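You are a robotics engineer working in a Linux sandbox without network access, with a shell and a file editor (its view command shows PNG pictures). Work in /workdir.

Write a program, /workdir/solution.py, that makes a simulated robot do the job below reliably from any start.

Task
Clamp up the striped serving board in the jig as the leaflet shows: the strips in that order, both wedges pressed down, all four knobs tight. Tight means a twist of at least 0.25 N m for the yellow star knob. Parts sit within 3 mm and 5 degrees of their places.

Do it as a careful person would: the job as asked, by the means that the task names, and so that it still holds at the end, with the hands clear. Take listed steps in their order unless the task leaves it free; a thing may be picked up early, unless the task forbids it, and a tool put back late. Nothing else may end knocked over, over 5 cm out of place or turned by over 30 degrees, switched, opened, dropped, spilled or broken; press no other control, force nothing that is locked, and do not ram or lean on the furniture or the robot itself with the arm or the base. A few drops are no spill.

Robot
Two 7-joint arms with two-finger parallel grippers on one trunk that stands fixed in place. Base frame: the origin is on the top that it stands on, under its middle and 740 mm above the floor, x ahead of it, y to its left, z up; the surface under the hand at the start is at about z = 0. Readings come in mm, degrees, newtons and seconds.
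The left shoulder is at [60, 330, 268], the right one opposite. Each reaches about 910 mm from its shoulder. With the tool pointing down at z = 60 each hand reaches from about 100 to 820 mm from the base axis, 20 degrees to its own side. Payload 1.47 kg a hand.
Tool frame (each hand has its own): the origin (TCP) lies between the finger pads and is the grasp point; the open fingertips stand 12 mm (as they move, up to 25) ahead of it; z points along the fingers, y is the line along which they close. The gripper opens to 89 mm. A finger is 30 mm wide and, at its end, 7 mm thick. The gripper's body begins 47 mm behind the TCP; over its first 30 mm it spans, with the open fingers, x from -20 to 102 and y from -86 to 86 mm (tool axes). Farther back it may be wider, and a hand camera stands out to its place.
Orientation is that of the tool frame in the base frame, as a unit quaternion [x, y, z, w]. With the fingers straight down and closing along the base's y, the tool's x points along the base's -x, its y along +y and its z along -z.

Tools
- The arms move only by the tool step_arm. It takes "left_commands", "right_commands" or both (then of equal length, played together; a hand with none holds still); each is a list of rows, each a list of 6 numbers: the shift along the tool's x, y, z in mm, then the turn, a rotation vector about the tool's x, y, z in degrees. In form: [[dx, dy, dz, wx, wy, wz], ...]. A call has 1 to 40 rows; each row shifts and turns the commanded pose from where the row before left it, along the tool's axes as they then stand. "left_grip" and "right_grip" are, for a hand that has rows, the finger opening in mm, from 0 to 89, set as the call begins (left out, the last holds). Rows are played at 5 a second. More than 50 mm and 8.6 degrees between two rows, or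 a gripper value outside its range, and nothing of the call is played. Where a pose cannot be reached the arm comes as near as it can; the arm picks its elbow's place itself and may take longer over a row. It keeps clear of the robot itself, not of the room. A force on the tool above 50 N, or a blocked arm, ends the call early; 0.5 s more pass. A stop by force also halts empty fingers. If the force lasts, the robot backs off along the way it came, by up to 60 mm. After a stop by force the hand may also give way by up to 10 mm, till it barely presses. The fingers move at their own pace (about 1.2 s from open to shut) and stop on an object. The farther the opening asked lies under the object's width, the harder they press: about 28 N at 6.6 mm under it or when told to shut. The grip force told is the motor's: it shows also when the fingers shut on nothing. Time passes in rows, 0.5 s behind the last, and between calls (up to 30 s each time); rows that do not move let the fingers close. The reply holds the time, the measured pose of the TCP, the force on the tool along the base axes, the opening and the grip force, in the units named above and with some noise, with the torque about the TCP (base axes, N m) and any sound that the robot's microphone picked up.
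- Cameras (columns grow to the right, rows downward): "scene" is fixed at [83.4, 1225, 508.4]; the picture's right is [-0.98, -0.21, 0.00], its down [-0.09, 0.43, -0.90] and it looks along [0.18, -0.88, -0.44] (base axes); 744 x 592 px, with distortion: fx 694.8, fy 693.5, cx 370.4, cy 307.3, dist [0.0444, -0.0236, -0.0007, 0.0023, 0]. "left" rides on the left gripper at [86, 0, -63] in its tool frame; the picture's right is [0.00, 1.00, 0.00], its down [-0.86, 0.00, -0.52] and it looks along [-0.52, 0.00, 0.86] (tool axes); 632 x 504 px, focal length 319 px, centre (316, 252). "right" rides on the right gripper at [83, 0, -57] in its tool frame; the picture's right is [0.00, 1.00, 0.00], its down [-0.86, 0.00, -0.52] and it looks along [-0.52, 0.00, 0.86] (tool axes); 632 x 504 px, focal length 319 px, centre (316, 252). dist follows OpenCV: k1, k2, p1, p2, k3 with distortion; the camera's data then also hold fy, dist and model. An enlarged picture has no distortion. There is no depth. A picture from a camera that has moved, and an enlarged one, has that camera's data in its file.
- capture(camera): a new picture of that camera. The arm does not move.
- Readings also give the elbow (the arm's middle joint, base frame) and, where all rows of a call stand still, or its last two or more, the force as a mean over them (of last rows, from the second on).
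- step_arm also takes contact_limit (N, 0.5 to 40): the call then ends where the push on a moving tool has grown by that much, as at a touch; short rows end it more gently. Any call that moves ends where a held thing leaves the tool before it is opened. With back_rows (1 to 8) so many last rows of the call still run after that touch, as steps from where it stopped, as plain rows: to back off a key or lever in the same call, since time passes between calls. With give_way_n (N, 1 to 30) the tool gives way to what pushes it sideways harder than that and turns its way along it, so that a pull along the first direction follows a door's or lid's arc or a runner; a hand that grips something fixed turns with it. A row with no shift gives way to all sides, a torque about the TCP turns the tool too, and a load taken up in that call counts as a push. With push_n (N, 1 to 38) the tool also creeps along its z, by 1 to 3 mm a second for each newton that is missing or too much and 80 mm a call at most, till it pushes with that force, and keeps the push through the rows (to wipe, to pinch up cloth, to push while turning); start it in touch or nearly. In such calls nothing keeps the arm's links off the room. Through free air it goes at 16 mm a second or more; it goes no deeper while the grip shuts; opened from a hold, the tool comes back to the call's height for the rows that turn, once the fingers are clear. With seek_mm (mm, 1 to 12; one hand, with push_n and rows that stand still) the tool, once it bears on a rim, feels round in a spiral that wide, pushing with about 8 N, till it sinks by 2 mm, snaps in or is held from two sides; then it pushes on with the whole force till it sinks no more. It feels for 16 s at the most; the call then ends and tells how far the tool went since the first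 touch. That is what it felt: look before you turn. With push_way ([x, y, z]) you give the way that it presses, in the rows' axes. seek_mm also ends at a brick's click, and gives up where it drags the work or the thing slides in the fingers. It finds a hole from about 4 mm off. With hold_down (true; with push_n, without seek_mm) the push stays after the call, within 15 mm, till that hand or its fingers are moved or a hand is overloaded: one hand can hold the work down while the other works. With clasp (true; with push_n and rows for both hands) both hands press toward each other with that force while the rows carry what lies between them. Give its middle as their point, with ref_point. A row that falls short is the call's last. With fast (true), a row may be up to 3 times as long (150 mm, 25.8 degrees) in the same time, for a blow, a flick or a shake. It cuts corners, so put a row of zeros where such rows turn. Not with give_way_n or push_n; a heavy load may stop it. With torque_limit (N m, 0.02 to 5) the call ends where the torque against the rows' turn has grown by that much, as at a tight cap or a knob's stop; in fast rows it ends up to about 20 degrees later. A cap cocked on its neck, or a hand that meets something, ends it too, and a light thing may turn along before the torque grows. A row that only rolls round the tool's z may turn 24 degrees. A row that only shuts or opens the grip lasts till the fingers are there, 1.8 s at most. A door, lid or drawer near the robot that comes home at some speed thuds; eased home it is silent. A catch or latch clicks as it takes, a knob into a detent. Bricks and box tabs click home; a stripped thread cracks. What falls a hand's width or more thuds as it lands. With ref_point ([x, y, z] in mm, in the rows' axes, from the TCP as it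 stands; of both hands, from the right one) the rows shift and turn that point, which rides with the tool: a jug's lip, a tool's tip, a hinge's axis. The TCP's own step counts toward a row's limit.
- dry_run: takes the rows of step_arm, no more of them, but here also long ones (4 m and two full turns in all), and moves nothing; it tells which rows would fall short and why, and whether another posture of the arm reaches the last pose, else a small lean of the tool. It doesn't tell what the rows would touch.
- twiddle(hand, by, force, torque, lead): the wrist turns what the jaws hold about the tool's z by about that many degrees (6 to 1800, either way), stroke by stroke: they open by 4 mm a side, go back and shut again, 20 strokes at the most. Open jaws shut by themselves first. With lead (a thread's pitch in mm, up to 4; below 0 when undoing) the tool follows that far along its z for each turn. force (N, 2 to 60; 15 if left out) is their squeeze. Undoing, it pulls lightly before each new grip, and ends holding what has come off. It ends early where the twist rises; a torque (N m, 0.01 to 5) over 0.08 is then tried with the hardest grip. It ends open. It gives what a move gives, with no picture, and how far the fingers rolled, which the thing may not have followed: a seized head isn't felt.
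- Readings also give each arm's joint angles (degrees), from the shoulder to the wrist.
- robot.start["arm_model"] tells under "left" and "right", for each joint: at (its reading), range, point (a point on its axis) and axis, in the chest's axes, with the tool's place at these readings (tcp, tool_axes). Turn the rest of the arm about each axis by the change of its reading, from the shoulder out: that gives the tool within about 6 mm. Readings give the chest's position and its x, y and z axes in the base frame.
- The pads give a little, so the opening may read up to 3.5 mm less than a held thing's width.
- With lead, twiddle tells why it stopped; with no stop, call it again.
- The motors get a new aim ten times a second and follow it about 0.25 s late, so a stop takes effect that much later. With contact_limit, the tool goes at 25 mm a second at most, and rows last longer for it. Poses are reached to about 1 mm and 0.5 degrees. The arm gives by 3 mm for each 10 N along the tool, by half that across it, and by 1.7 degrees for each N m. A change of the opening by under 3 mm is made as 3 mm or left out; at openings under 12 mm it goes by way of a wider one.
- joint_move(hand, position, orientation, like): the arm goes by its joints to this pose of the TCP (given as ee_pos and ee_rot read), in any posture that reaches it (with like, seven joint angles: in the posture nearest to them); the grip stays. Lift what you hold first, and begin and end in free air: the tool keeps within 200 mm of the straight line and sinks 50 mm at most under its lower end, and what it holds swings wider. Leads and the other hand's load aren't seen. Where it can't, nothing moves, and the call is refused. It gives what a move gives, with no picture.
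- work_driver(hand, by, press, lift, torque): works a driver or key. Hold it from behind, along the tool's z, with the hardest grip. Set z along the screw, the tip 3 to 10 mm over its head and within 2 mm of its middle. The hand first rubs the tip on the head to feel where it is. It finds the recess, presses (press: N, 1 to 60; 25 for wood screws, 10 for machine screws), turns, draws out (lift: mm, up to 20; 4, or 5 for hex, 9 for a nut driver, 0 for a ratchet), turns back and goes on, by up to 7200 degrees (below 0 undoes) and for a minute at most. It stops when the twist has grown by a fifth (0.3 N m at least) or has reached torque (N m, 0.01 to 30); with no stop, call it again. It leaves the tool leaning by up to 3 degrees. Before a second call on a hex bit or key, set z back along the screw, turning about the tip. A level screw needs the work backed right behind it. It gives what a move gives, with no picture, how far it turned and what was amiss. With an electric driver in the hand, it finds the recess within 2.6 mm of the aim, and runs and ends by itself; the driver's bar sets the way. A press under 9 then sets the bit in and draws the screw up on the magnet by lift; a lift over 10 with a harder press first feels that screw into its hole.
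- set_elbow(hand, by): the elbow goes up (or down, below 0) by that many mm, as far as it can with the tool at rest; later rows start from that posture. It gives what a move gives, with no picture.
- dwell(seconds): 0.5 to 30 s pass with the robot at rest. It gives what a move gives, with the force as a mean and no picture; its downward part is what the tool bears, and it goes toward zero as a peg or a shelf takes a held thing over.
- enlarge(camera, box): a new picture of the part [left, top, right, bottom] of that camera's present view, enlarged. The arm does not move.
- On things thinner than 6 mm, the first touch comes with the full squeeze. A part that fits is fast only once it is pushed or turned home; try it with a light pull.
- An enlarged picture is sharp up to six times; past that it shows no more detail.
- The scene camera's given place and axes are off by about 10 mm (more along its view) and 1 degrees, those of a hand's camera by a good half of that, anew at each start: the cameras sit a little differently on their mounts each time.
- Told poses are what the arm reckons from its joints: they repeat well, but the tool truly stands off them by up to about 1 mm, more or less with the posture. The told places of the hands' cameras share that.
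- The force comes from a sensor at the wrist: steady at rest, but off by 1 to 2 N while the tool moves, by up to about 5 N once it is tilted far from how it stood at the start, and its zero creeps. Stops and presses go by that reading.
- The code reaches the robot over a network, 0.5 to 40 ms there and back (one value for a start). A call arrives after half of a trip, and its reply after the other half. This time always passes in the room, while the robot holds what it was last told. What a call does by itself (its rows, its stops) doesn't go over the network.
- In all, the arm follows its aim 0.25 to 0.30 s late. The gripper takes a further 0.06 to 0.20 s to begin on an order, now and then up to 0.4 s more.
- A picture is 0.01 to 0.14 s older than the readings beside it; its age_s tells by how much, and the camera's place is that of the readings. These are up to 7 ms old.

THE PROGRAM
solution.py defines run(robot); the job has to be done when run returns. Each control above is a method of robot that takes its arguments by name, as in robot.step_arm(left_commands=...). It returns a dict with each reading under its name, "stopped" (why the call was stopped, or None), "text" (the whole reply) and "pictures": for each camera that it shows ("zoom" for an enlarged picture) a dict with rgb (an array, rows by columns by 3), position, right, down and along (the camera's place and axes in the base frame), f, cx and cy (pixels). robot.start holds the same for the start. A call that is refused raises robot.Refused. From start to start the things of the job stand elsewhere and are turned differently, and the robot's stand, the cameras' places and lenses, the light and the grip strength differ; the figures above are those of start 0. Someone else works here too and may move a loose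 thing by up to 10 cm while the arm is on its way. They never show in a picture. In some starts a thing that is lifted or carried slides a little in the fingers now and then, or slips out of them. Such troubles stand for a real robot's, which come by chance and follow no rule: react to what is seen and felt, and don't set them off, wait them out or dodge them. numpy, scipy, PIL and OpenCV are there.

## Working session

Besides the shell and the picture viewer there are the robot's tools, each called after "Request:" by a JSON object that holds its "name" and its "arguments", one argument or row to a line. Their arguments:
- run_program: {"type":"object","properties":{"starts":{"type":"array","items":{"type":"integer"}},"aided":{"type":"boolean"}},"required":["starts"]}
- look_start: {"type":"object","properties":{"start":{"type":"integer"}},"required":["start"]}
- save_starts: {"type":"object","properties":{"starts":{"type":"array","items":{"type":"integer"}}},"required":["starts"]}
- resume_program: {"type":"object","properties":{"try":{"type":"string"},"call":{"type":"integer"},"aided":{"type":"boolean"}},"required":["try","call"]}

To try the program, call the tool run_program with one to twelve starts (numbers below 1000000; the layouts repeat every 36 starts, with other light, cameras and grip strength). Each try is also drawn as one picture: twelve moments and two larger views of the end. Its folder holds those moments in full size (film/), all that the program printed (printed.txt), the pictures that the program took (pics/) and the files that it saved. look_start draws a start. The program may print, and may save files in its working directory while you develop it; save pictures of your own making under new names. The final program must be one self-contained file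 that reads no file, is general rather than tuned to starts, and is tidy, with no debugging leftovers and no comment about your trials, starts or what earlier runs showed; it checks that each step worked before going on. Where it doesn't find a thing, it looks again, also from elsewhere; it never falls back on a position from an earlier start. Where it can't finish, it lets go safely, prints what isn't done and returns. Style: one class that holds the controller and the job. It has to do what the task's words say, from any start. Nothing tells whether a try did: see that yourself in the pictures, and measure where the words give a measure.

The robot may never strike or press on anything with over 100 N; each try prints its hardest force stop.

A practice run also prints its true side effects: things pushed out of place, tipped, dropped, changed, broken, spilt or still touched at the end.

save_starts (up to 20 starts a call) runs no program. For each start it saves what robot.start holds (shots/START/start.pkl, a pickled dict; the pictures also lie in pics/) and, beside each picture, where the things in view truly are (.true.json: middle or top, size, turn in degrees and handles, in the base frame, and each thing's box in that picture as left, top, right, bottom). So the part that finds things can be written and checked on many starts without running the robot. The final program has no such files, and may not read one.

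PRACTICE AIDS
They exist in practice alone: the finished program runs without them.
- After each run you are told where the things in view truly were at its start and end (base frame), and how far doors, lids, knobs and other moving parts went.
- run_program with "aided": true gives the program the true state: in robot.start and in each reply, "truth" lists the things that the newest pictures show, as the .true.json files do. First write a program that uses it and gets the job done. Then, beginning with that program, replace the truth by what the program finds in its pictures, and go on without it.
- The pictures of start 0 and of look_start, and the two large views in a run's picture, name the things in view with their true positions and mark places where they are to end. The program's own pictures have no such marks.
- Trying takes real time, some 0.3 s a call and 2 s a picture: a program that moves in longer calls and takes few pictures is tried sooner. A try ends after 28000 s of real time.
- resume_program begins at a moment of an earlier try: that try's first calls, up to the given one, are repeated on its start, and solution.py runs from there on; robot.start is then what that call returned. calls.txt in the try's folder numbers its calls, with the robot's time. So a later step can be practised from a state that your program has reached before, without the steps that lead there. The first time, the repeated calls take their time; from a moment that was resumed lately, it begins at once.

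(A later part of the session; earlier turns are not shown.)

```bash
cd /workdir; cat src/d_views.py src/e_parts.py
```

```text
# ---------------------------------------------------------------- pictures

# Shades of each material: log red/green, log blue/green and log brightness, against the table's.
PALETTE = {
    "cherry": [(0.45, -0.34, 0.5), (0.46, -0.37, -0.3), (0.30, -0.14, 0.7)],
    "walnut": [(0.35, -0.19, 0.0), (0.34, -0.20, -0.7), (0.24, -0.09, 0.2)],
    "maple": [(0.02, -0.13, 1.05), (0.06, -0.16, 0.5), (0.07, -0.18, 0.0), (-0.07, -0.08, 1.15)],
    "oak": [(0.16, -0.27, 0.8), (0.19, -0.34, -0.1), (0.11, -0.14, 0.9)],
    "green": [(-0.31, -0.27, 0.6), (-0.27, -0.31, -0.2), (-0.24, -0.12, 0.7)],
    "red": [(0.76, -0.14, 0.1), (0.79, -0.17, -0.7), (0.58, -0.07, 0.3)],
    "yellow": [(0.18, -0.90, 0.7), (0.2, -0.85, 0.0), (0.08, -0.58, 0.9)],
    "ground": [(0, 0, -0.8), (0, 0, -0.2), (0, 0, 0.3), (-0.05, 0.01, 0.8), (-0.06, 0.05, 1.2),
               (0.04, -0.06, -0.2), (-0.23, 0.24, 0.4), (-0.2, 0.22, -0.4)]}
FAMILIES = (("cherry", "walnut"), ("maple", "oak"), ("green",), ("red",), ("yellow",))


def make_view(picture, tool, mount, opening):
    """A hand camera's picture with its place, and how like each material its pixels look."""
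    rgb = np.asarray(picture["rgb"], np.uint8)
    logs = np.log(cv2.GaussianBlur(rgb.astype(np.float32), (0, 0), 0.8) + 8)
    shade = np.dstack([logs[..., ::2] - logs[..., 1:2], logs[..., 1]])
    upper = shade[:2 * len(shade) // 3:4, ::4].reshape(-1, 3)
    grey = upper[(abs(upper - (0.06, -0.08, 4.35)) < (0.2, 0.2, 0.9)).all(1)]
    if len(grey):
        grey = grey[grey[:, 2] <= np.percentile(grey[:, 2], 70)]
    shade -= np.median(grey, axis=0) if len(grey) else np.float32((0.06, -0.08, 4.35))
    red, blue, level = (np.ascontiguousarray(plane) for plane in shade.transpose(2, 0, 1))
    squares = {colour: np.min([(red - r) ** 2 + (blue - b) ** 2 + ((level - l) / 7) ** 2
                             for r, b, l in shades], 0) for colour, shades in PALETTE.items()}
    odds = {colour: 1 / (square + 0.002) ** 3 for colour, square in squares.items()}
    odds["maple"] += odds["ground"] * 9 * (logs[..., 1] > np.log(250))
    total = sum(odds.values()) / 255
    like = {family: sum(odds[colour] for colour in family) for family in FAMILIES}
    like = {key: (value / total).astype(np.uint8) for key, value in {**like, **odds}.items()}
    return Record(rgb=rgb, like=like, blue=blue - red, tool=tool, opening=opening,
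                  camera=tool @ mount, focal=picture["f"],
                  centre=np.array([picture["cx"], picture["cy"]]) - 0.5)


def project(view, points):
    local = moved(inv(view.camera), points)
    return local[..., :2] / np.maximum(local[..., 2:], 1) * view.focal + view.centre


def onto(view, pixels, z):
    """Where the pixels' rays meet the level z."""
    flat = (np.asarray(pixels, float) - view.centre) / view.focal
    rays = flat @ view.camera[:3, :2].T + view.camera[:3, 2]
    eye = view.camera[:3, 3]
    return eye + rays * (z - eye[2]) / np.minimum(rays[..., 2:], -0.01)


def sample(image, pixels):
    """The image at a table of pixel positions."""
    return cv2.remap(image, np.float32(pixels), None, cv2.INTER_LINEAR).astype(np.float32)


def within(view, pixels, margin=2):
    return ((pixels > margin) & (pixels < np.array(view.blue.shape[::-1]) - 1 - margin)).all(-1)


def grid(xs, ys, z):
    return np.stack(np.broadcast_arrays(xs[None, :], ys[:, None], z), -1)


def box_planes(boxes):
    normals = np.array([np.vstack([frame[:3, :3].T, -frame[:3, :3].T]) for frame, _ in boxes])
    middles = np.array([frame[:3, 3] for frame, _ in boxes])
    halves = np.array([np.tile(half, 2) for _, half in boxes])
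    return np.dstack([normals, -np.einsum("bkj,bj->bk", normals, middles) - halves])


def hidden(eye, points, planes):
    """Which points have one of the convex solids between them and the eye."""
    start = planes[..., :3] @ eye + planes[..., 3]
    end = np.einsum("skj,nj->nsk", planes[..., :3], points) + planes[..., 3]
    share = start / np.where(abs(start - end) < 1e-9, 1e-9, start - end)
    enter = np.where(end < start, share, 0).max(2)
    leave = np.where(end >= start, share, 1).min(2)
    return (np.maximum(enter, 0) < np.minimum(leave, 1)).any(1)


def own_hand(view):
    """The fingers and knuckles, a little enlarged, that stand in a hand camera's view."""
    return [(frame, half + 2) for frame, half in carried(view.tool, hand_boxes(view.opening)[:7])]


# ---------------------------------------------------------------- seeing the jig

def outline_jig(views, middle, reach, cell):
    """The jig's frame, to about a cell, from where its blue fences and rails lie."""
    xs, ys = (np.arange(m - r, m + r, cell) for m, r in zip(middle, reach))
    votes = seen = 0
    for view in views:
        pixels = project(view, grid(xs, ys, 46.0))
        votes = votes + sample((view.blue > 0.3).astype(np.float32), pixels)
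        seen = seen + within(view, pixels)
    blue = (votes / np.maximum(seen, 1)).astype(np.float32)
    steps = np.arange(-200, 201, cell)
    best, frame = 0.35, None
    for yaw in np.arange(0, 180, cell / 2):
        x, y, _ = abs(moved(turn(z=-yaw), grid(steps, steps, 0.0))).transpose(2, 0, 1)
        shape = (x < 150) & (y < 123) & ((y > FENCE) | (x > 127) & (x < 140))
        weights = np.where(shape, 1 / shape.sum(), -1 / (~shape).sum()).astype(np.float32)
        _, score, _, (column, row) = cv2.minMaxLoc(cv2.matchTemplate(blue, weights, cv2.TM_CCORR))
        if score > best:
            best, frame = score, shift(xs[column] + 200, ys[row] + 200) @ turn(z=yaw)
    return frame


def guides_side(views, jig):
    """Positive if the wedge guides show on the side where the frame has them."""
    spots = np.array([[(x + dx, side * -y, 56) for x in GUIDES for dx in (-15.5, 15.5)
                       for y in (82, 85, 88)] for side in (1, -1)])
    blue = sum(sample(np.clip(view.blue, 0, 0.4), project(view, moved(jig, spots)))
               for view in views)
    return blue[0].mean() - blue[1].mean()


def find_screws(view, jig, slack, covers=()):
    """The numbers and pixels of those of the fences' screw heads that the view shows."""
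    steps = np.arange(-slack - 9, slack + 9.1, 0.5)
    radius = norm(grid(steps, steps, 0.0), axis=2)
    core = radius[2 * slack:-2 * slack, 2 * slack:-2 * slack]
    head = (core > 4).astype(np.float32)
    planes = box_planes(own_hand(view) + list(covers))
    numbers, pixels = [], []
    for number, screw in enumerate(SCREWS):
        rim = moved(jig, screw + ring(7.0, np.arange(0, 360, 60), 0.5))
        if (not within(view, project(view, rim)).all()
                or hidden(view.camera[:3, 3], rim, planes).any()):
            continue
        patch = sample(view.blue, project(view, moved(jig, screw + grid(steps, steps, 0.0))))
        match = cv2.matchTemplate(patch, head, cv2.TM_CCOEFF_NORMED)
        _, score, _, (column, row) = cv2.minMaxLoc(match)
        if score > 0.6 and 0 < min(column, row) and max(column, row) < len(match) - 1:
            offsets = grid(steps[18:-18], steps[18:-18], 0.0)
            near = norm(offsets - offsets[row, column], axis=2) < 3
            offset = np.average(offsets[near], 0, np.maximum(match[near] - 0.8 * score, 0))
            numbers.append(number)
            pixels.append(project(view, moved(jig, screw + offset)))
    return numbers, np.reshape(pixels, (-1, 2))


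def fit_screws(views, jig, mount, slack, covers=()):
    """The jig's frame, the camera's mount (if one is given) and how many screws agree."""
    found = [find_screws(view, jig, slack, covers) for view in views]

    def misses(change):
        frame = jig @ shift(*change[:2]) @ turn(z=change[2])
        out = []
        for view, (numbers, pixels) in zip(views, found):
            if mount is not None:
                view.camera = view.tool @ mount @ twist(change[3:])
            out.append((project(view, moved(frame, SCREWS[numbers])) - pixels).ravel())
        return np.concatenate(out + [change / (30, 30, 10, 20, 20, 20, 2, 2, 2)])

    change = least_squares(misses, np.zeros(9), loss="soft_l1", f_scale=0.4).x
    change = least_squares(misses, change, loss="cauchy", f_scale=0.6).x
    agreed = (norm(misses(change)[:-9].reshape(-1, 2), axis=1) < 1.5).sum()
    return (jig @ shift(*change[:2]) @ turn(z=change[2]),
            None if mount is None else mount @ twist(change[3:]), agreed)


def find_leaflet(view, jig):
    """The bright leaflet behind the jig as a box that leans back from its foot."""
    xs = np.arange(140, 330, 3.0) + jig[0, 3]
    pixels = project(view, grid(xs, np.arange(-100, 101, 10.0) + jig[1, 3], 0.0))
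    shown = within(view, pixels)
    brightness = np.ma.median(np.ma.array(sample(view.rgb, pixels).min(2), mask=~shown), axis=0)
    bright = (brightness > 0.8 * brightness.max()).filled(True)
    foot = shift(xs[bright.argmax()] - 6, jig[1, 3]) @ turn(y=24)
    return carried(foot, [block((0, 200), (-232, 232), (0, 305))])


# ---------------------------------------------------------------- seeing the parts

LYING = (15, 15, 0.3, 0.2, 0.2, 10)


def family(kind):
    return next(group for group in FAMILIES if kind.colour in group)


def silhouette(kind, frame, view, planes):
    """The outline's points that the view shows, their outward normals, and their share of all."""
    eye = moved(inv(frame), view.camera[:3, 3])
    points, way, first, second = kind.edges.transpose(1, 0, 2)
    sight = eye - points
    rim = (first * sight).sum(1) * (second * sight).sum(1) < 0
    points, normals = points[rim], np.cross(way[rim], sight[rim])
    normals *= np.sign((normals * (first + second)[rim]).sum(1))[:, None]
    normals /= norm(normals, axis=1)[:, None] + 1e-9
    if len(kind.planes) > 1:
        beside = points + 0.5 * normals
        outer = ~hidden(eye, 2 * beside - eye, kind.planes)
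        points, normals = points[outer], normals[outer]
    points, normals = moved(frame, points), normals @ frame[:3, :3].T
    shown = within(view, project(view, points), 5)
    sight = view.camera[:3, 3] - points
    beside = points + normals + 2 * sight / norm(sight, axis=1)[:, None]
    shown[shown] = ~hidden(view.camera[:3, 3], beside[shown], planes)
    return points[shown], normals[shown], shown.mean()


def find_edges(kind, view, points, normals, reach):
    """For each outline point: how far out the picture has the edge, how clear, and mm a pixel."""
    pixel = moved(inv(view.camera), points)[:, 2:] / view.focal
    steps = np.linspace(-1, 1, 33)
    offsets = steps * np.maximum(reach, 3 * pixel)
    stride = np.maximum(pixel, reach / 16)

    def profile(image, strides):
        along = (offsets + strides * stride)[..., None] * normals[:, None]
        return sample(image, project(view, points[:, None] + along))

    like = view.like[family(kind)]
    drop = (np.maximum(profile(like, -1), profile(like, -2.5))
            - np.minimum(profile(like, 2.5), profile(like, 4))) / 255
    inner, outer = profile(view.rgb, -0.7), profile(view.rgb, 0.7)
    change = norm(inner - outer, axis=2) / ((inner + outer).mean(2) + 120)
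    strength = np.clip(drop, 0.02, 0.6) * change * np.exp(-steps ** 2 / 2)
    best = strength.argmax(1)
    weight = np.maximum(strength - 0.7 * strength.max(1, keepdims=True), 0) + 1e-12
    weight *= abs(np.arange(len(steps)) - best[:, None]) <= 4
    clear = np.clip(4 * drop[np.arange(len(best)), best] - 0.4, 0, 1)
    return np.average(offsets, 1, weight), clear, pixel[:, 0]


def fit_part(kind, frame, views, covers, reach, play=LYING, axes=np.eye(3)):
    """Draws a part's outline onto the edges in the views; play is how far it may be off.

    Its score is high if edges pin it down every way, its agreement if none speak against it.
    """
    planes = [box_planes(own_hand(view) + covers) for view in views]
    total, stiffness, glare = np.zeros(6), 1 / np.array(play, float) ** 2, 0.3
    for span in [s for s in (14, 9, 6, 4, 2.5) if s <= reach] + [1.5, 1.5]:
        rows = []
        for view, screen in zip(views, planes):
            points, normals, _ = silhouette(kind, frame, view, screen)
            if len(points) > 3:
                lever = np.radians(np.cross(points - frame[:3, 3], normals))
                rows.append((np.c_[normals @ axes, lever @ axes],
                             *find_edges(kind, view, points, normals, span)))
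        if not rows:
            return Record(kind=kind, frame=frame, score=0.0, agreement=0.0)
        slopes, offset, clear, pixel = (np.concatenate(column) for column in zip(*rows))
        left = offset - glare * pixel
        for width in (1, 0.4, 0.2):
            weight = clear / (1 + (left / np.maximum(width * span, 0.7 * pixel)) ** 2) / pixel ** 2
            step = np.linalg.solve(slopes.T * weight @ slopes + np.diag(stiffness),
                                   slopes.T * weight @ (offset - glare * pixel) - stiffness * total)
            glare = np.clip(np.median((offset - slopes @ step) / pixel), -0.3, 0.9)
            left = offset - glare * pixel - slopes @ step
        total += step
        frame = pose((turn(*axes @ step[3:]) @ frame)[:3, :3], frame[:3, 3] + axes @ step[:3])
    agree = clear * np.exp(-(left / (pixel + 0.25)) ** 2 / 2)
    flat = slopes[:, np.argsort(stiffness[:3])[:2]]
    shown, agreed = flat.T @ flat + np.eye(2), flat.T * agree @ flat
    score, agreement = (np.sqrt(abs(np.linalg.eigvals(inv(shown) @ found)).min() * agree.mean())
                        for found in (agreed, agreed + np.eye(2)))
    return Record(kind=kind, frame=frame, score=score, agreement=agreement)


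def face_pixels(kind, frame, view, covers):
    """Pixels a little inside a part's outline."""
    points, normals, _ = silhouette(kind, frame, view, box_planes(own_hand(view) + covers))
    return project(view, points - 5 * normals)


def resemblance(kind, frame, views, covers):
    """How well a part's inside matches its kind, 0 to 1: its shade, and holes in oak bars only."""
    shades, holes = [], []
    for view in views:
        pixels = face_pixels(kind, frame, view, covers)[None]
        if pixels.size:
            shades.append(sample(view.like[kind.colour], pixels).mean() / 255)
        if kind in (OAK, WIDE) and abs(frame[2, 2]) > 0.8:
            top = np.sign(frame[2, 2]) * kind.size[2] / 2
            for end in (-1, 1):
                spots = moved(frame, [(end * x, 0, top) for x in (108, 96, 119)])
                pixels = project(view, spots)
                if within(view, pixels).all() and not hidden(
                        view.camera[:3, 3], spots, box_planes(own_hand(view) + covers)).any():
                    hole, *wood = sample(view.rgb, pixels[None])[0].mean(1)
                    holes.append((hole < 0.75 * min(wood)) == (kind is OAK))
    return float(np.mean(holes or shades or [0]))


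def blobs(view, group, covers):
    """Outlines of the patches of a colour family that no cover accounts for."""
    mask = np.uint8(view.like[group] > 127)
    for box in covers:
        if (moved(inv(view.camera), corners(box))[:, 2] > 10).all():
            hull = cv2.convexHull(np.int32(project(view, corners((box[0], box[1] + 2))).round()))
            cv2.fillConvexPoly(mask, hull, 0)
    mask = cv2.morphologyEx(mask, cv2.MORPH_OPEN, np.ones((5, 5), np.uint8))
    return [line[:, 0] for line in cv2.findContours(mask, cv2.RETR_EXTERNAL, cv2.CHAIN_APPROX_NONE)[0]]


def guesses(kind, view, outline, ground):
    """Frames in which a part of this kind, lying at the ground's level, could make the outline."""
    frames = []
    for rest in kind.rests:
        size = np.ptp(moved(rest, kind.points), axis=0)
        spots = onto(view, outline, ground + size[2] / 2)
        middle, sides, yaw = cv2.minAreaRect(np.float32(spots[:, :2]))
        if not 0.55 * size[:2].max() < max(sides) < 2.3 * size[:2].max() or min(sides) < 8:
            continue
        for quarter in range(4):
            spare = (np.roll(sides, quarter) - size[:2]) / 2
            turned = shift(*middle, ground) @ turn(z=yaw + 90 * quarter)
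            if size.max() < 100:
                frames.append(turned @ rest)
            elif (sides[0] > sides[1]) == (quarter % 2 == 0):
                ways = [(-s, s) if abs(s) > limit else (0,) for s, limit in zip(spare, (10, 14))]
                frames += [turned @ shift(x, y) @ rest for x, y in product(*ways)]
    unlike = []
    for frame in frames:
        if all(abs(frame - other @ twin).max() > 0.1 for other in unlike for twin in kind.twins):
            unlike.append(frame)
    return unlike


def best_fit(choices, views, covers, reach):
    """The best of several (kind, frame) guesses after fitting; usual rests are a little favoured."""
    fits = [fit_part(kind, frame, views, covers, reach) for kind, frame in choices]
    for fit in fits:
        fit.rank = fit.score
        if fit.score > 0.3:
            usual = max((fit.frame @ twin)[2, :3] @ fit.kind.rests[0][2, :3]
                        for twin in fit.kind.twins) > 0.995
            fit.rank += 0.25 * resemblance(fit.kind, fit.frame, views, covers) + 0.1 * usual
    return max(fits, key=lambda fit: fit.rank, default=None)
```

```bash
cd /workdir; cat dev/build.sh dev/hook.py dev/lg.sh dev/sv.py; cat dev/t_plan.py
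```

```text
#!/bin/bash
# build.sh final | build.sh [STOP [RESUME]]
cd /workdir
cat src/[a-z]_*.py > solution.py
if [ "$1" != final ]; then printf '\nSTOP = %s\nRESUME = "/workdir/%s"\n' "${1:-None}" "$2" >> solution.py; cat dev/hook.py >> solution.py; fi
python3 -c "import ast;ast.parse(open('solution.py').read())"


# ---- development hook (not part of the final program)
import pickle, time, sys, os, traceback, builtins
np.set_printoptions(suppress=True, precision=1, linewidth=200)
_log = open('log.txt', 'w'); _n = [0, 0]; _t0 = time.time()
def L(*a): builtins.print(*a, file=_log, flush=True)
def print(*a): builtins.print(*a); L('##', *a)
def _who():
    f = sys._getframe(2); out = []
    while f and len(out) < 12:
        if f.f_code.co_name in BoardClamper.__dict__ and f.f_code.co_name not in ('play', 'call', 'work', 'attempt', 'move'): out.append(f.f_code.co_name)
        f = f.f_back
    return '<'.join(out[:4])
_call = BoardClamper.call
def call(self, control, **k):
    _n[0] += 1; who = _who(); h = self.hand; err = None
    try: out = _call(self, control, **k)
    except RuntimeError as e: err = e; out = None; L(_n[0], 'EXC', e)
    r = self.state
    if out == 'refused': L(_n[0], 'REFUSED', control, who, k.get('position')); return out
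    S = self.state; rows = k.get(h + '_commands', [])
    opts = {a: b for a, b in k.items() if not a.endswith('_commands') and a not in ('camera', 'hand', 'orientation', 'like', 'position', 'ref_point')}
    if control == 'dry_run':
        if 'every row' not in r['text']: L(_n[0], 'dry', who, r['text'][:330].replace('\n', ' '))
    elif control != 'capture':
        extra = ' | '.join(l for l in r['text'].split('\n') if not l.startswith(('left_', 'right_', 'chest', 'time_s', 'left joints', 'right joints', 'stopped', 'stops so')))
        L(_n[0], '%.0f/%.0f' % (S['time_s'], time.time() - _t0), h[0], control[:4], who, len(rows), opts or '', 'p', S[h + '_ee_pos'], 'F', S[h + '_contact_force'], 'T%.2f' % S[h + '_torque'][2], 'o', S[h + '_opening'], 'q', np.int32(S[h + '_joint angles']), (r.get('stopped') or '')[:110], extra[:250])
    if err: raise err
    return out
BoardClamper.call = call
_look = BoardClamper.look
def look(self):
    v = _look(self); _n[1] += 1; v.n = _n[0]; os.makedirs('v', exist_ok=True)
    L(_n[0], 'LOOK', sys._getframe(1).f_code.co_name, sys._getframe(2).f_code.co_name)
    cv2.imwrite('v/%04d.png' % v.n, v.rgb[..., ::-1])
    lite = lambda P: [(KINDS.index(p.kind), p.frame) for p in P]
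    pickle.dump(dict(tool=v.tool, mount=self.mounts[self.hand], hand=self.hand, opening=v.opening, jig=self.jig, loose=lite(self.loose), placed=lite(self.placed),
                     load=self.load and (KINDS.index(self.load.kind), self.load.held), who=sys._getframe(1).f_code.co_name + '<' + sys._getframe(2).f_code.co_name, truth=self.state.get('truth')), open('v/%04d.pkl' % v.n, 'wb'))
    return v
BoardClamper.look = look
_fit = fit_part
def fit_part(kind, frame, *a, **k):
    f = _fit(kind, frame, *a, **k); who = sys._getframe(1).f_code.co_name
    if who in ('pick', 'see_load', 'sits'): L('   fit', who, kind.name, '%.2f %.2f' % (f.score, f.agreement), untwist(inv(frame) @ f.frame))
    return f
def _wrap(name, show):
    old = getattr(BoardClamper, name)
    def new(self, *a, **k):
        j = self.jig; r = old(self, *a, **k); L('  ', name, show(self, r, j, *a)); return r
    setattr(BoardClamper, name, new)
_ls = lambda s: ' '.join('%s(%.0f,%.0f,%.0f)' % (p.kind.name[:4], *p.frame[:3, 3]) for p in s.loose)
_wrap('track_jig', lambda s, r, j, *a: (r, untwist(inv(j) @ s.jig)[[0, 1, 5]]))
_wrap('calibrate', lambda s, r, j, *a: (untwist(s.mounts[s.hand]), untwist(s.jig)))
_wrap('survey', lambda s, r, j, *a: (_ls(s), [k.name for k in s.missing(KINDS)], s.room[0][0][:3, 3]))
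_wrap('inspect', lambda s, r, j, *a: _ls(s))
_wrap('track_load', lambda s, r, j, *a: untwist(s.load.held))
_wrap('feel', lambda s, r, j, *a: '%.1f' % r)
_wrap('plan', lambda s, r, j, *a: (r.part.kind.name, r.part.frame[:3, 3], r.hand, round(float(r.cost), 1), r.spot is not None and r.spot[:3, 3], untwist(r.part.kind.grasps.frame[r.grasp])))
_att = BoardClamper.attempt
def attempt(self, name, step, *a):
    L('==== %s %s call %d' % (name, a, _n[0]))
    lite = lambda P: [dict(vars(p), kind=KINDS.index(p.kind)) for p in P]
    pickle.dump(dict(start=self.robot.start, hand=self.hand, jig=self.jig, mounts=self.mounts, room=self.room, loose=lite(self.loose), placed=lite(self.placed), k=self._k, knobs=self.knobs, setbacks=self.setbacks), open('state_%d.pkl' % _n[0], 'wb'))
    self._k += 1
    if STOP is not None and self._k > STOP: raise SystemExit
    return _att(self, name, step, *a)
BoardClamper.attempt = attempt
def run(robot):
    class R:
        def __getattr__(s, n): return getattr(robot, n)
    r = R(); st = None
    if RESUME.endswith('.pkl'):
        st = pickle.load(open(RESUME, 'rb')); r.start = st['start']; _n[0] = int(RESUME.split('_')[-1][:-4])
    c = BoardClamper(r); c._k = 0
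    if st:
        c.state.update(robot.start); c._k = st['k']
        for a in ('hand', 'jig', 'mounts', 'room', 'knobs', 'setbacks'): setattr(c, a, st.get(a, getattr(c, a)))
        for a in ('loose', 'placed'): setattr(c, a, [Record(**dict(p, kind=KINDS[p['kind']])) for p in st[a]])
        steps = c.steps()[st['k']:]; c.steps = lambda: steps
    try: c.work()
    except SystemExit: pass
    except Exception: print(traceback.format_exc())
    L('END', time.time() - _t0)
#!/bin/bash
# lg.sh run from to [all]
F='reach<travel\|LOOK'; [ -n "$4" ] && F='zzzz'
sed -n "$2,$3p" /workdir/runs/$1/log.txt | grep -v "$F" | sed 's/step //; s/stopped in row/SR/; s/the force on the tool changed by as much as was asked.*/TOUCH/; s/; the commanded pose is now the measured one//; s/  */ /g; s/, /,/g; s/_limit//; s/\(\.[0-9]\)[0-9]\{3,\}/\1/g' | cut -c1-${W:-230}
"""sv.py run out cols scale n... : logged views with the model drawn in"""
exec(open('/workdir/dev/off.py').read())
def logged(run,n):
    d=pickle.load(open(f'{run}/v/{n:04d}.pkl','rb')); rgb=cv2.imread(f'{run}/v/{n:04d}.png')[...,::-1].copy()
    return make_view(dict(rgb=rgb,f=319.2,cx=316,cy=252),d['tool'],d['mount'],d['opening']),d
if __name__=='__main__':
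    run,out,cols,sc=sys.argv[1],sys.argv[2],int(sys.argv[3]),float(sys.argv[4]); ims=[]
    ns=[int(a) for a in sys.argv[5:]] or sorted(int(f[-8:-4]) for f in glob.glob(run+'/v/*.pkl'))
    for n in ns:
        v,d=logged(run,n); P=[(KINDS[k],T) for k,T in d['loose']+d['placed']]
        if d['load']: P.append((KINDS[d['load'][0]],v.tool@d['load'][1]))
        im=draw(v,P,2)
        if d['jig'] is not None:
            for u in (project(v,moved(d['jig'],SCREWS))+.5)*2-.5: cv2.circle(im,tuple(int(x) for x in np.clip(u,-99,9999)),3,(255,0,255),-1)
        im=cv2.resize(im,None,fx=sc/2,fy=sc/2,interpolation=cv2.INTER_AREA); cv2.putText(im,f"{n} {d['who']}",(4,14),0,.5,(255,0,255)); ims.append(im)
    while len(ims)%cols: ims.append(ims[0]*0)
    cv2.imwrite(out,np.vstack([np.hstack(ims[i:i+cols]) for i in range(0,len(ims),cols)]))
"""offline: plan every layout from its true places"""
exec(open('/workdir/dev/off.py').read())
class Fake:
    Refused=ValueError
    def __init__(s,n): s.start=pickle.load(open(f'/workdir/shots/{n}/start.pkl','rb'))
def world(n):
    c=BoardClamper(Fake(n)); L=layout(n); j=[t for t in L if t['name']=='clamping jig'][0]
    c.jig=shift(*j['centre'][:2])@turn(z=j['yaw'])
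    c.room=carried(shift(605,c.jig[1,3])@turn(y=24),[block((0,200),(-250,250),(0,305))])
    c.loose=[Record(kind=TK[t['name']],frame=true_pose(t),distance=0) for t in L if t['name'] in TK]
    for h in HANDS:
        T=c.parking(h); c.state[h+'_ee_pos']=T[:3,3]; c.state[h+'_ee_rot']=Rotation.from_matrix(T[:3,:3]).as_quat(); c.state[h+'_joint angles']=inverse(c.arms[h],T)[0][0]
    return c
def goals():
    G=[];b=FENCE
    for k in STRIPS: b-=k.size[1]; g=shift(0,b+k.size[1]/2,40.5); G.append((k,shift(y=-18)@g,g))
    g=shift(0,b-10,40); G.append((PRESSURE_BAR,shift(y=-6)@g,g))
    G+=[(WEDGE,shift(x,-79.5,62),shift(x,-78.5,58)) for x in GUIDES]
    G+=[(OAK,)+(shift(x,0,62)@turn(z=90),)*2 for x in(-96,96)]
    G+=[(KNOB,shift(*s,90),shift(*s,82)) for s in STUDS]
    return G
if __name__=='__main__':
  for n in list(map(int,sys.argv[1:])) or range(36):
    c=world(n); out=[]; t0=time.time()
    for k,g,end in goals():
        if not any(p.kind is k for p in c.loose): out.append('-')
        else:
            try:
                p=c.plan(k,g); c.hand=p.hand; c.forget(p.part)
                T=p.part.frame@k.grasps.frame[p.grasp]; tilt=np.degrees(np.arccos(-min(1,T[2,2]) if T[2,2]>-1 else 1))
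                out.append('%s%s%.0f'%(p.hand[0],'' if p.spot is None else 'RELAY',p.cost)+('/%.0f'%tilt if tilt>1 else ''))
            except RuntimeError: out.append('FAIL%s%s'%(k.name,[p.frame[:2,3].tolist() for p in c.loose if p.kind is k]))
        c.placed.append(Record(kind=k,frame=c.jig@end))
    print(n,' '.join(out),'%.0fs'%(time.time()-t0),flush=True)
```

```bash
cd /workdir; grep -n '##\|====' runs/019_start1/log.txt | tail -32; W=200 dev/lg.sh 019_start1 590 668 all
```

```text
1:==== Finding the jig and the parts () call 0
53:==== Laying strip 1 (0,) call 48
105:==== Laying strip 2 (1,) call 84
151:==== Laying strip 3 (2,) call 115
199:==== Laying strip 4 (3,) call 148
245:==== Laying strip 5 (4,) call 179
289:==== Laying strip 6 (5,) call 208
333:==== Laying strip 7 (6,) call 237
378:==== Laying the pressure bar () call 267
419:==== Setting a wedge (-50,) call 294
472:==== Setting a wedge (50,) call 332
525:## Setting a wedge: the arm fell short.
596:==== Pressing a wedge (-50,) call 423
603:==== Pressing a wedge (50,) call 428
611:==== Laying an oak bar (-96,) call 434
666:## Laying an oak bar: the oak bar doesn't go in.
701:==== Laying an oak bar (96,) call 495
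790:## Laying an oak bar: the oak bar doesn't go in.
818:## Laying an oak bar: no oak bar can be taken.
847:## Laying an oak bar: no oak bar can be taken.
876:## Laying an oak bar: no oak bar can be taken.
904:## Laying an oak bar: no oak bar can be taken.
906:## Not done: laying an oak bar; starting a knob; running a knob down; starting a knob; running a knob down; running a knob down; starting a knob; running a knob down; starting a knob; running a knob down; running a knob down; pressing a wedge again; pressing a wedge again; tightening a knob; tightening a knob; tightening a knob; tightening a knob
420 688/679 r grip<look_at<sits<set_wedge 1 {'right_grip': 89.0} p [373.1,69.7,157.0] F [0.0,0.7,-0.1] T0.03 o 88.7 q [ 43 2 0 135 74 33 68] 
421 690/681 r join swing<travel<look_at<sits 0 p [296.3,150.3,204.3] F [0.1,0.6,-0.3] T0.04 o 88.7 q [ 50 12 4 108 28 60 98] 
422 692/682 r join swing<travel<look_at<sits 0 p [348.3,126.8,266.5] F [0.1,0.6,-0.1] T-0.02 o 88.7 q [ 65 21 0 82 -16 87 127] 
423 LOOK look_at sits
 track_jig (True,array([-0.1,0.8,-0.1]))
 fit sits wedge 0.94 0.96 [-0.8 0.3 0. -0. -0. -0.3]
==== Pressing a wedge (-50,) call 423
424 694/684 r grip<go_to_any<press_wedge 1 {'right_grip': 0.0} p [348.0,127.0,266.3] F [0.3,0.6,0.0] T-0.03 o 0.0 q [ 65 21 0 81 -16 87 127] 
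425 695/684 r join swing<travel<go_to_any<press_wedge 0 p [471.9,99.3,137.4] F [0.2,0.5,-0.1] T0.01 o 0.0 q [ 46 28 0 93 0 58 131] 
426 699/688 r feel<press_wedge 16 {'contact': 6} p [472.6,99.3,112.5] F [0.0,0.2,0.6] T0.01 o 0.0 q [ 47 30 0 94 0 55 132] SR 16 (right hand): TOUCH
 feel 4.3
427 701/692 r press_wedge 8 {'push_n': 36} p [475.6,102.8,111.9] F [-8.7,-8.2,35.5] T-0.06 o 0.0 q [ 47 31 -1 93 0 54 132] 
428 703/695 r press_wedge 5 p [472.9,99.1,121.2] F [0.2,0.6,0.0] T0.01 o 0.0 q [ 47 30 -1 93 0 56 131] 
==== Pressing a wedge (50,) call 428
429 703/695 r grip<go_to_any<press_wedge 1 {'right_grip': 0.0} p [473.1,99.6,121.7] F [0.1,0.6,0.0] T0.01 o 0.0 q [ 47 30 -1 93 0 56 131] 
430 704/696 r reach<travel<go_to_any<press_wedge 2 p [472.8,99.5,152.3] F [0.1,0.6,-0.2] T0.01 o 0.0 q [ 47 28 -1 91 0 60 131] 
431 706/697 r join swing<travel<go_to_any<press_wedge 0 p [371.9,92.3,136.8] F [0.2,0.7,-0.3] T0.02 o 0.0 q [ 52 16 0 112 0 51 139] 
432 709/701 r feel<press_wedge 16 {'contact': 6} p [372.2,92.6,112.2] F [0.0,0.6,0.1] T0.01 o 0.0 q [ 52 18 0 113 0 48 139] SR 16 (right hand): TOUCH
 feel 3.9
433 712/705 r press_wedge 8 {'push_n': 36} p [375.0,96.2,112.1] F [-7.3,-9.7,37.2] T-0.03 o 0.0 q [ 53 19 0 112 0 48 140] 
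434 713/707 r press_wedge 5 p [371.9,92.5,124.7] F [0.0,0.5,-0.3] T0.00 o 0.0 q [ 52 17 1 112 0 49 139] 
==== Laying an oak bar (-96,) call 434
 plan ('oak bar',array([ 358.5,-314.2,8.8]),'right',0.8,False,array([ 45. ,0. ,18.8,180. ,0. ,0. ]))
435 717/711 r grip<look_at<inspect<fetch 1 {'right_grip': 89.0} p [372.0,92.5,124.4] F [0.1,0.5,-0.2] T0.00 o 88.7 q [ 52 17 1 112 0 49 139] 
436 719/712 r join swing<travel<look_at<inspect 0 p [355.3,-272.1,188.2] F [0.2,0.8,-0.1] T-0.01 o 88.7 q [ 22 -24 1 147 -19 66 122] 
437 LOOK look_at inspect
 inspect knob(37,-108,11) knob(209,120,11) knob(217,180,11) knob(232,250,11) wedg(209,-75,15) oak (365,-373,9) oak (359,-314,9)
 plan ('oak bar',array([ 358.8,-314. ,8.8]),'right',0.8,False,array([ 45. ,0. ,18.8,180. ,0. ,0. ]))
438 723/717 r grip<pick<fetch<lay_oak_bar 1 {'right_grip': 43.9} p [355.5,-272.5,188.0] F [0.4,0.4,-0.1] T-0.03 o 43.5 q [ 22 -24 1 147 -19 66 122] 
439 726/719 r join swing<travel<pick<fetch 0 p [403.5,-317.5,82.1] F [0.1,0.7,-0.1] T0.02 o 43.5 q [ 3 -8 -1 153 0 34 6] 
440 LOOK pick fetch
 fit pick oak bar 0.95 0.97 [ 0.3 0.7 0.1 -0. 0.1 0. ]
441 727/720 r reach<pick<fetch<lay_oak_bar 2 p [403.9,-316.8,67.6] F [0.1,0.5,0.1] T0.01 o 43.5 q [ 3 -5 0 154 0 32 7] 
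442 729/721 r feel<pick<fetch<lay_oak_bar 5 {'contact': 6} p [403.6,-317.2,53.2] F [0.1,0.7,-0.1] T0.01 o 43.5 q [ 3 -3 -1 154 0 28 6] 
443 732/723 r feel<pick<fetch<lay_oak_bar 14 {'contact': 6} p [403.8,-317.4,26.6] F [0.1,0.6,0.1] T0.02 o 43.5 q [ 3 2 -1 154 0 22 6] 
 feel -1.0
444 734/725 r grip<pick<fetch<lay_oak_bar 1 {'right_grip': 20.0} p [403.9,-317.4,26.6] F [0.4,0.6,0.0] T0.02 o 28.1 q [ 3 2 -1 154 0 23 7] 
445 LOOK pick fetch
 fit see_load oak bar 0.77 1.00 [-0.3 0.3 -1.7 -0. -0.2 0.2]
446 735/727 r reach<rise<pick<fetch 3 p [404.2,-317.4,82.1] F [0.1,0.6,-1.0] T0.01 o 28.1 q [ 3 -8 -1 153 0 34 7] 
447 737/729 r join swing<travel<hover<fetch 0 p [516.8,-149.1,128.0] F [0.1,0.3,-1.0] T0.00 o 28.1 q [ 22 11 0 120 0 47 -22] 
448 738/730 r join swing<travel<hover<fetch 0 p [519.4,69.9,149.3] F [-0.1,0.4,-1.4] T0.00 o 28.1 q [ 39 30 1 87 0 61 -52] 
449 LOOK hover fetch
 track_jig (True,array([ 0.6,0.1,-0. ]))
 fit see_load oak bar 0.69 0.93 [ 4.3 0.2 2.8 -0. 1.1 -0. ]
 track_load [-40.6 -0.2 14.9 180. 0.1 1.9]
450 739/732 r reach<insert<lay_oak_bar 2 p [520.9,63.0,118.4] F [0.2,0.5,-0.9] T0.01 o 28.1 q [ 38 31 2 92 0 55 -53] 
451 740/732 r reach<insert<lay_oak_bar 2 p [519.0,64.7,117.5] F [0.1,0.5,-0.9] T0.01 o 28.1 q [ 38 31 2 92 0 55 -53] 
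452 741/733 r feel<insert<lay_oak_bar 3 {'contact': 5} p [519.6,63.8,109.5] F [0.1,0.6,-0.8] T0.01 o 28.1 q [ 38 32 2 92 0 54 -53] 
453 743/736 r feel<insert<lay_oak_bar 19 {'contact': 5} p [519.9,64.0,105.8] F [0.2,0.9,0.2] T0.03 o 28.1 q [ 38 32 2 92 0 54 -53] SR 5 (right hand): TOUCH
 feel 32.0
454 744/737 r reach<rise<insert<lay_oak_bar 2 p [518.9,64.3,110.3] F [0.1,0.5,-1.1] T0.01 o 28.1 q [ 38 32 2 92 0 54 -53] 
455 745/738 r reach<insert<lay_oak_bar 2 p [517.8,63.7,111.2] F [0.2,0.7,-1.0] T0.02 o 28.1 q [ 38 31 2 93 0 54 -53] 
456 746/740 r feel<insert<lay_oak_bar 20 {'contact': 5} p [518.4,64.3,105.7] F [0.1,0.2,0.0] T0.02 o 28.1 q [ 38 32 2 93 0 53 -53] SR 6 (right hand): TOUCH
 feel 31.9
457 747/741 r reach<rise<insert<lay_oak_bar 2 p [517.6,64.1,110.5] F [0.1,0.4,-1.1] T0.02 o 28.1 q [ 38 32 2 92 0 54 -53] 
458 748/742 r reach<insert<lay_oak_bar 2 p [518.9,61.5,110.7] F [0.1,0.6,-1.1] T0.00 o 28.1 q [ 38 31 2 93 0 53 -53] 
459 750/744 r feel<insert<lay_oak_bar 20 {'contact': 5} p [519.3,61.8,105.6] F [0.1,0.3,0.3] T0.01 o 28.1 q [ 38 32 2 93 0 53 -53] SR 6 (right hand): TOUCH
 feel 31.8
460 751/745 r reach<rise<insert<lay_oak_bar 2 p [519.3,62.1,110.3] F [0.1,0.6,-1.1] T0.02 o 28.1 q [ 38 31 2 93 0 53 -53] 
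461 752/746 r reach<insert<lay_oak_bar 2 p [521.2,61.4,111.1] F [0.2,0.4,-1.1] T0.00 o 28.1 q [ 37 32 2 92 0 54 -53] 
462 754/748 r feel<insert<lay_oak_bar 20 {'contact': 5} p [521.5,62.3,105.4] F [-0.1,0.2,0.1] T0.03 o 28.1 q [ 37 32 2 92 0 54 -53] SR 6 (right hand): TOUCH
 feel 31.6
463 754/749 r reach<rise<insert<lay_oak_bar 2 p [521.4,62.2,110.4] F [0.2,0.5,-1.1] T0.01 o 28.1 q [ 37 32 2 92 0 55 -53] 
464 756/750 r reach<insert<lay_oak_bar 2 p [521.9,64.1,110.7] F [0.2,0.5,-1.2] T0.01 o 28.1 q [ 37 32 2 91 0 55 -53] 
465 757/752 r feel<insert<lay_oak_bar 20 {'contact': 5} p [522.3,64.6,105.5] F [0.3,0.8,0.0] T0.00 o 28.1 q [ 37 33 2 91 0 54 -53] SR 6 (right hand): TOUCH
 feel 31.7
466 758/754 r reach<rise<insert<lay_oak_bar 2 p [522.0,64.2,110.1] F [0.1,0.5,-1.1] T0.00 o 28.1 q [ 37 32 2 91 0 55 -53] 
467 759/755 r reach<insert<lay_oak_bar 2 p [520.8,66.7,110.4] F [0.2,0.6,-1.1] T0.01 o 28.1 q [ 38 32 3 92 0 54 -53] 
468 761/757 r feel<insert<lay_oak_bar 20 {'contact': 5} p [521.3,66.3,105.4] F [-0.2,0.6,0.1] T0.04 o 28.1 q [ 37 33 3 92 -1 53 -53] SR 6 (right hand): TOUCH
 feel 31.6
469 762/758 r reach<rise<insert<lay_oak_bar 2 p [521.3,66.1,110.1] F [0.0,0.3,-1.1] T0.02 o 28.1 q [ 37 32 3 92 0 54 -53] 
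470 763/759 r reach<insert<lay_oak_bar 2 p [518.3,66.1,110.8] F [0.2,0.5,-1.1] T0.01 o 28.1 q [ 37 32 3 92 0 55 -53] 
471 764/761 r feel<insert<lay_oak_bar 20 {'contact': 5} p [518.8,66.7,105.3] F [-0.3,0.3,0.9] T-0.10 o 28.1 q [ 37 33 3 92 0 54 -53] SR 6 (right hand): TOUCH
 feel 31.5
472 766/762 r reach<rise<insert<lay_oak_bar 2 p [518.5,66.5,110.1] F [0.2,0.5,-1.2] T0.01 o 28.1 q [ 37 32 3 92 0 54 -53] 
## Laying an oak bar: the oak bar doesn't go in.
473 766/763 r recover 2 p [517.9,66.5,150.6] F [0.2,0.5,-0.9] T0.02 o 28.1 q [ 37 29 3 89 0 60 -52] 
 plan ('oak bar',array([ 364.8,-372.9,8.9]),'right',0.5,False,array([ 45. ,0. ,18.8,180. ,0. ,0. ]))
```

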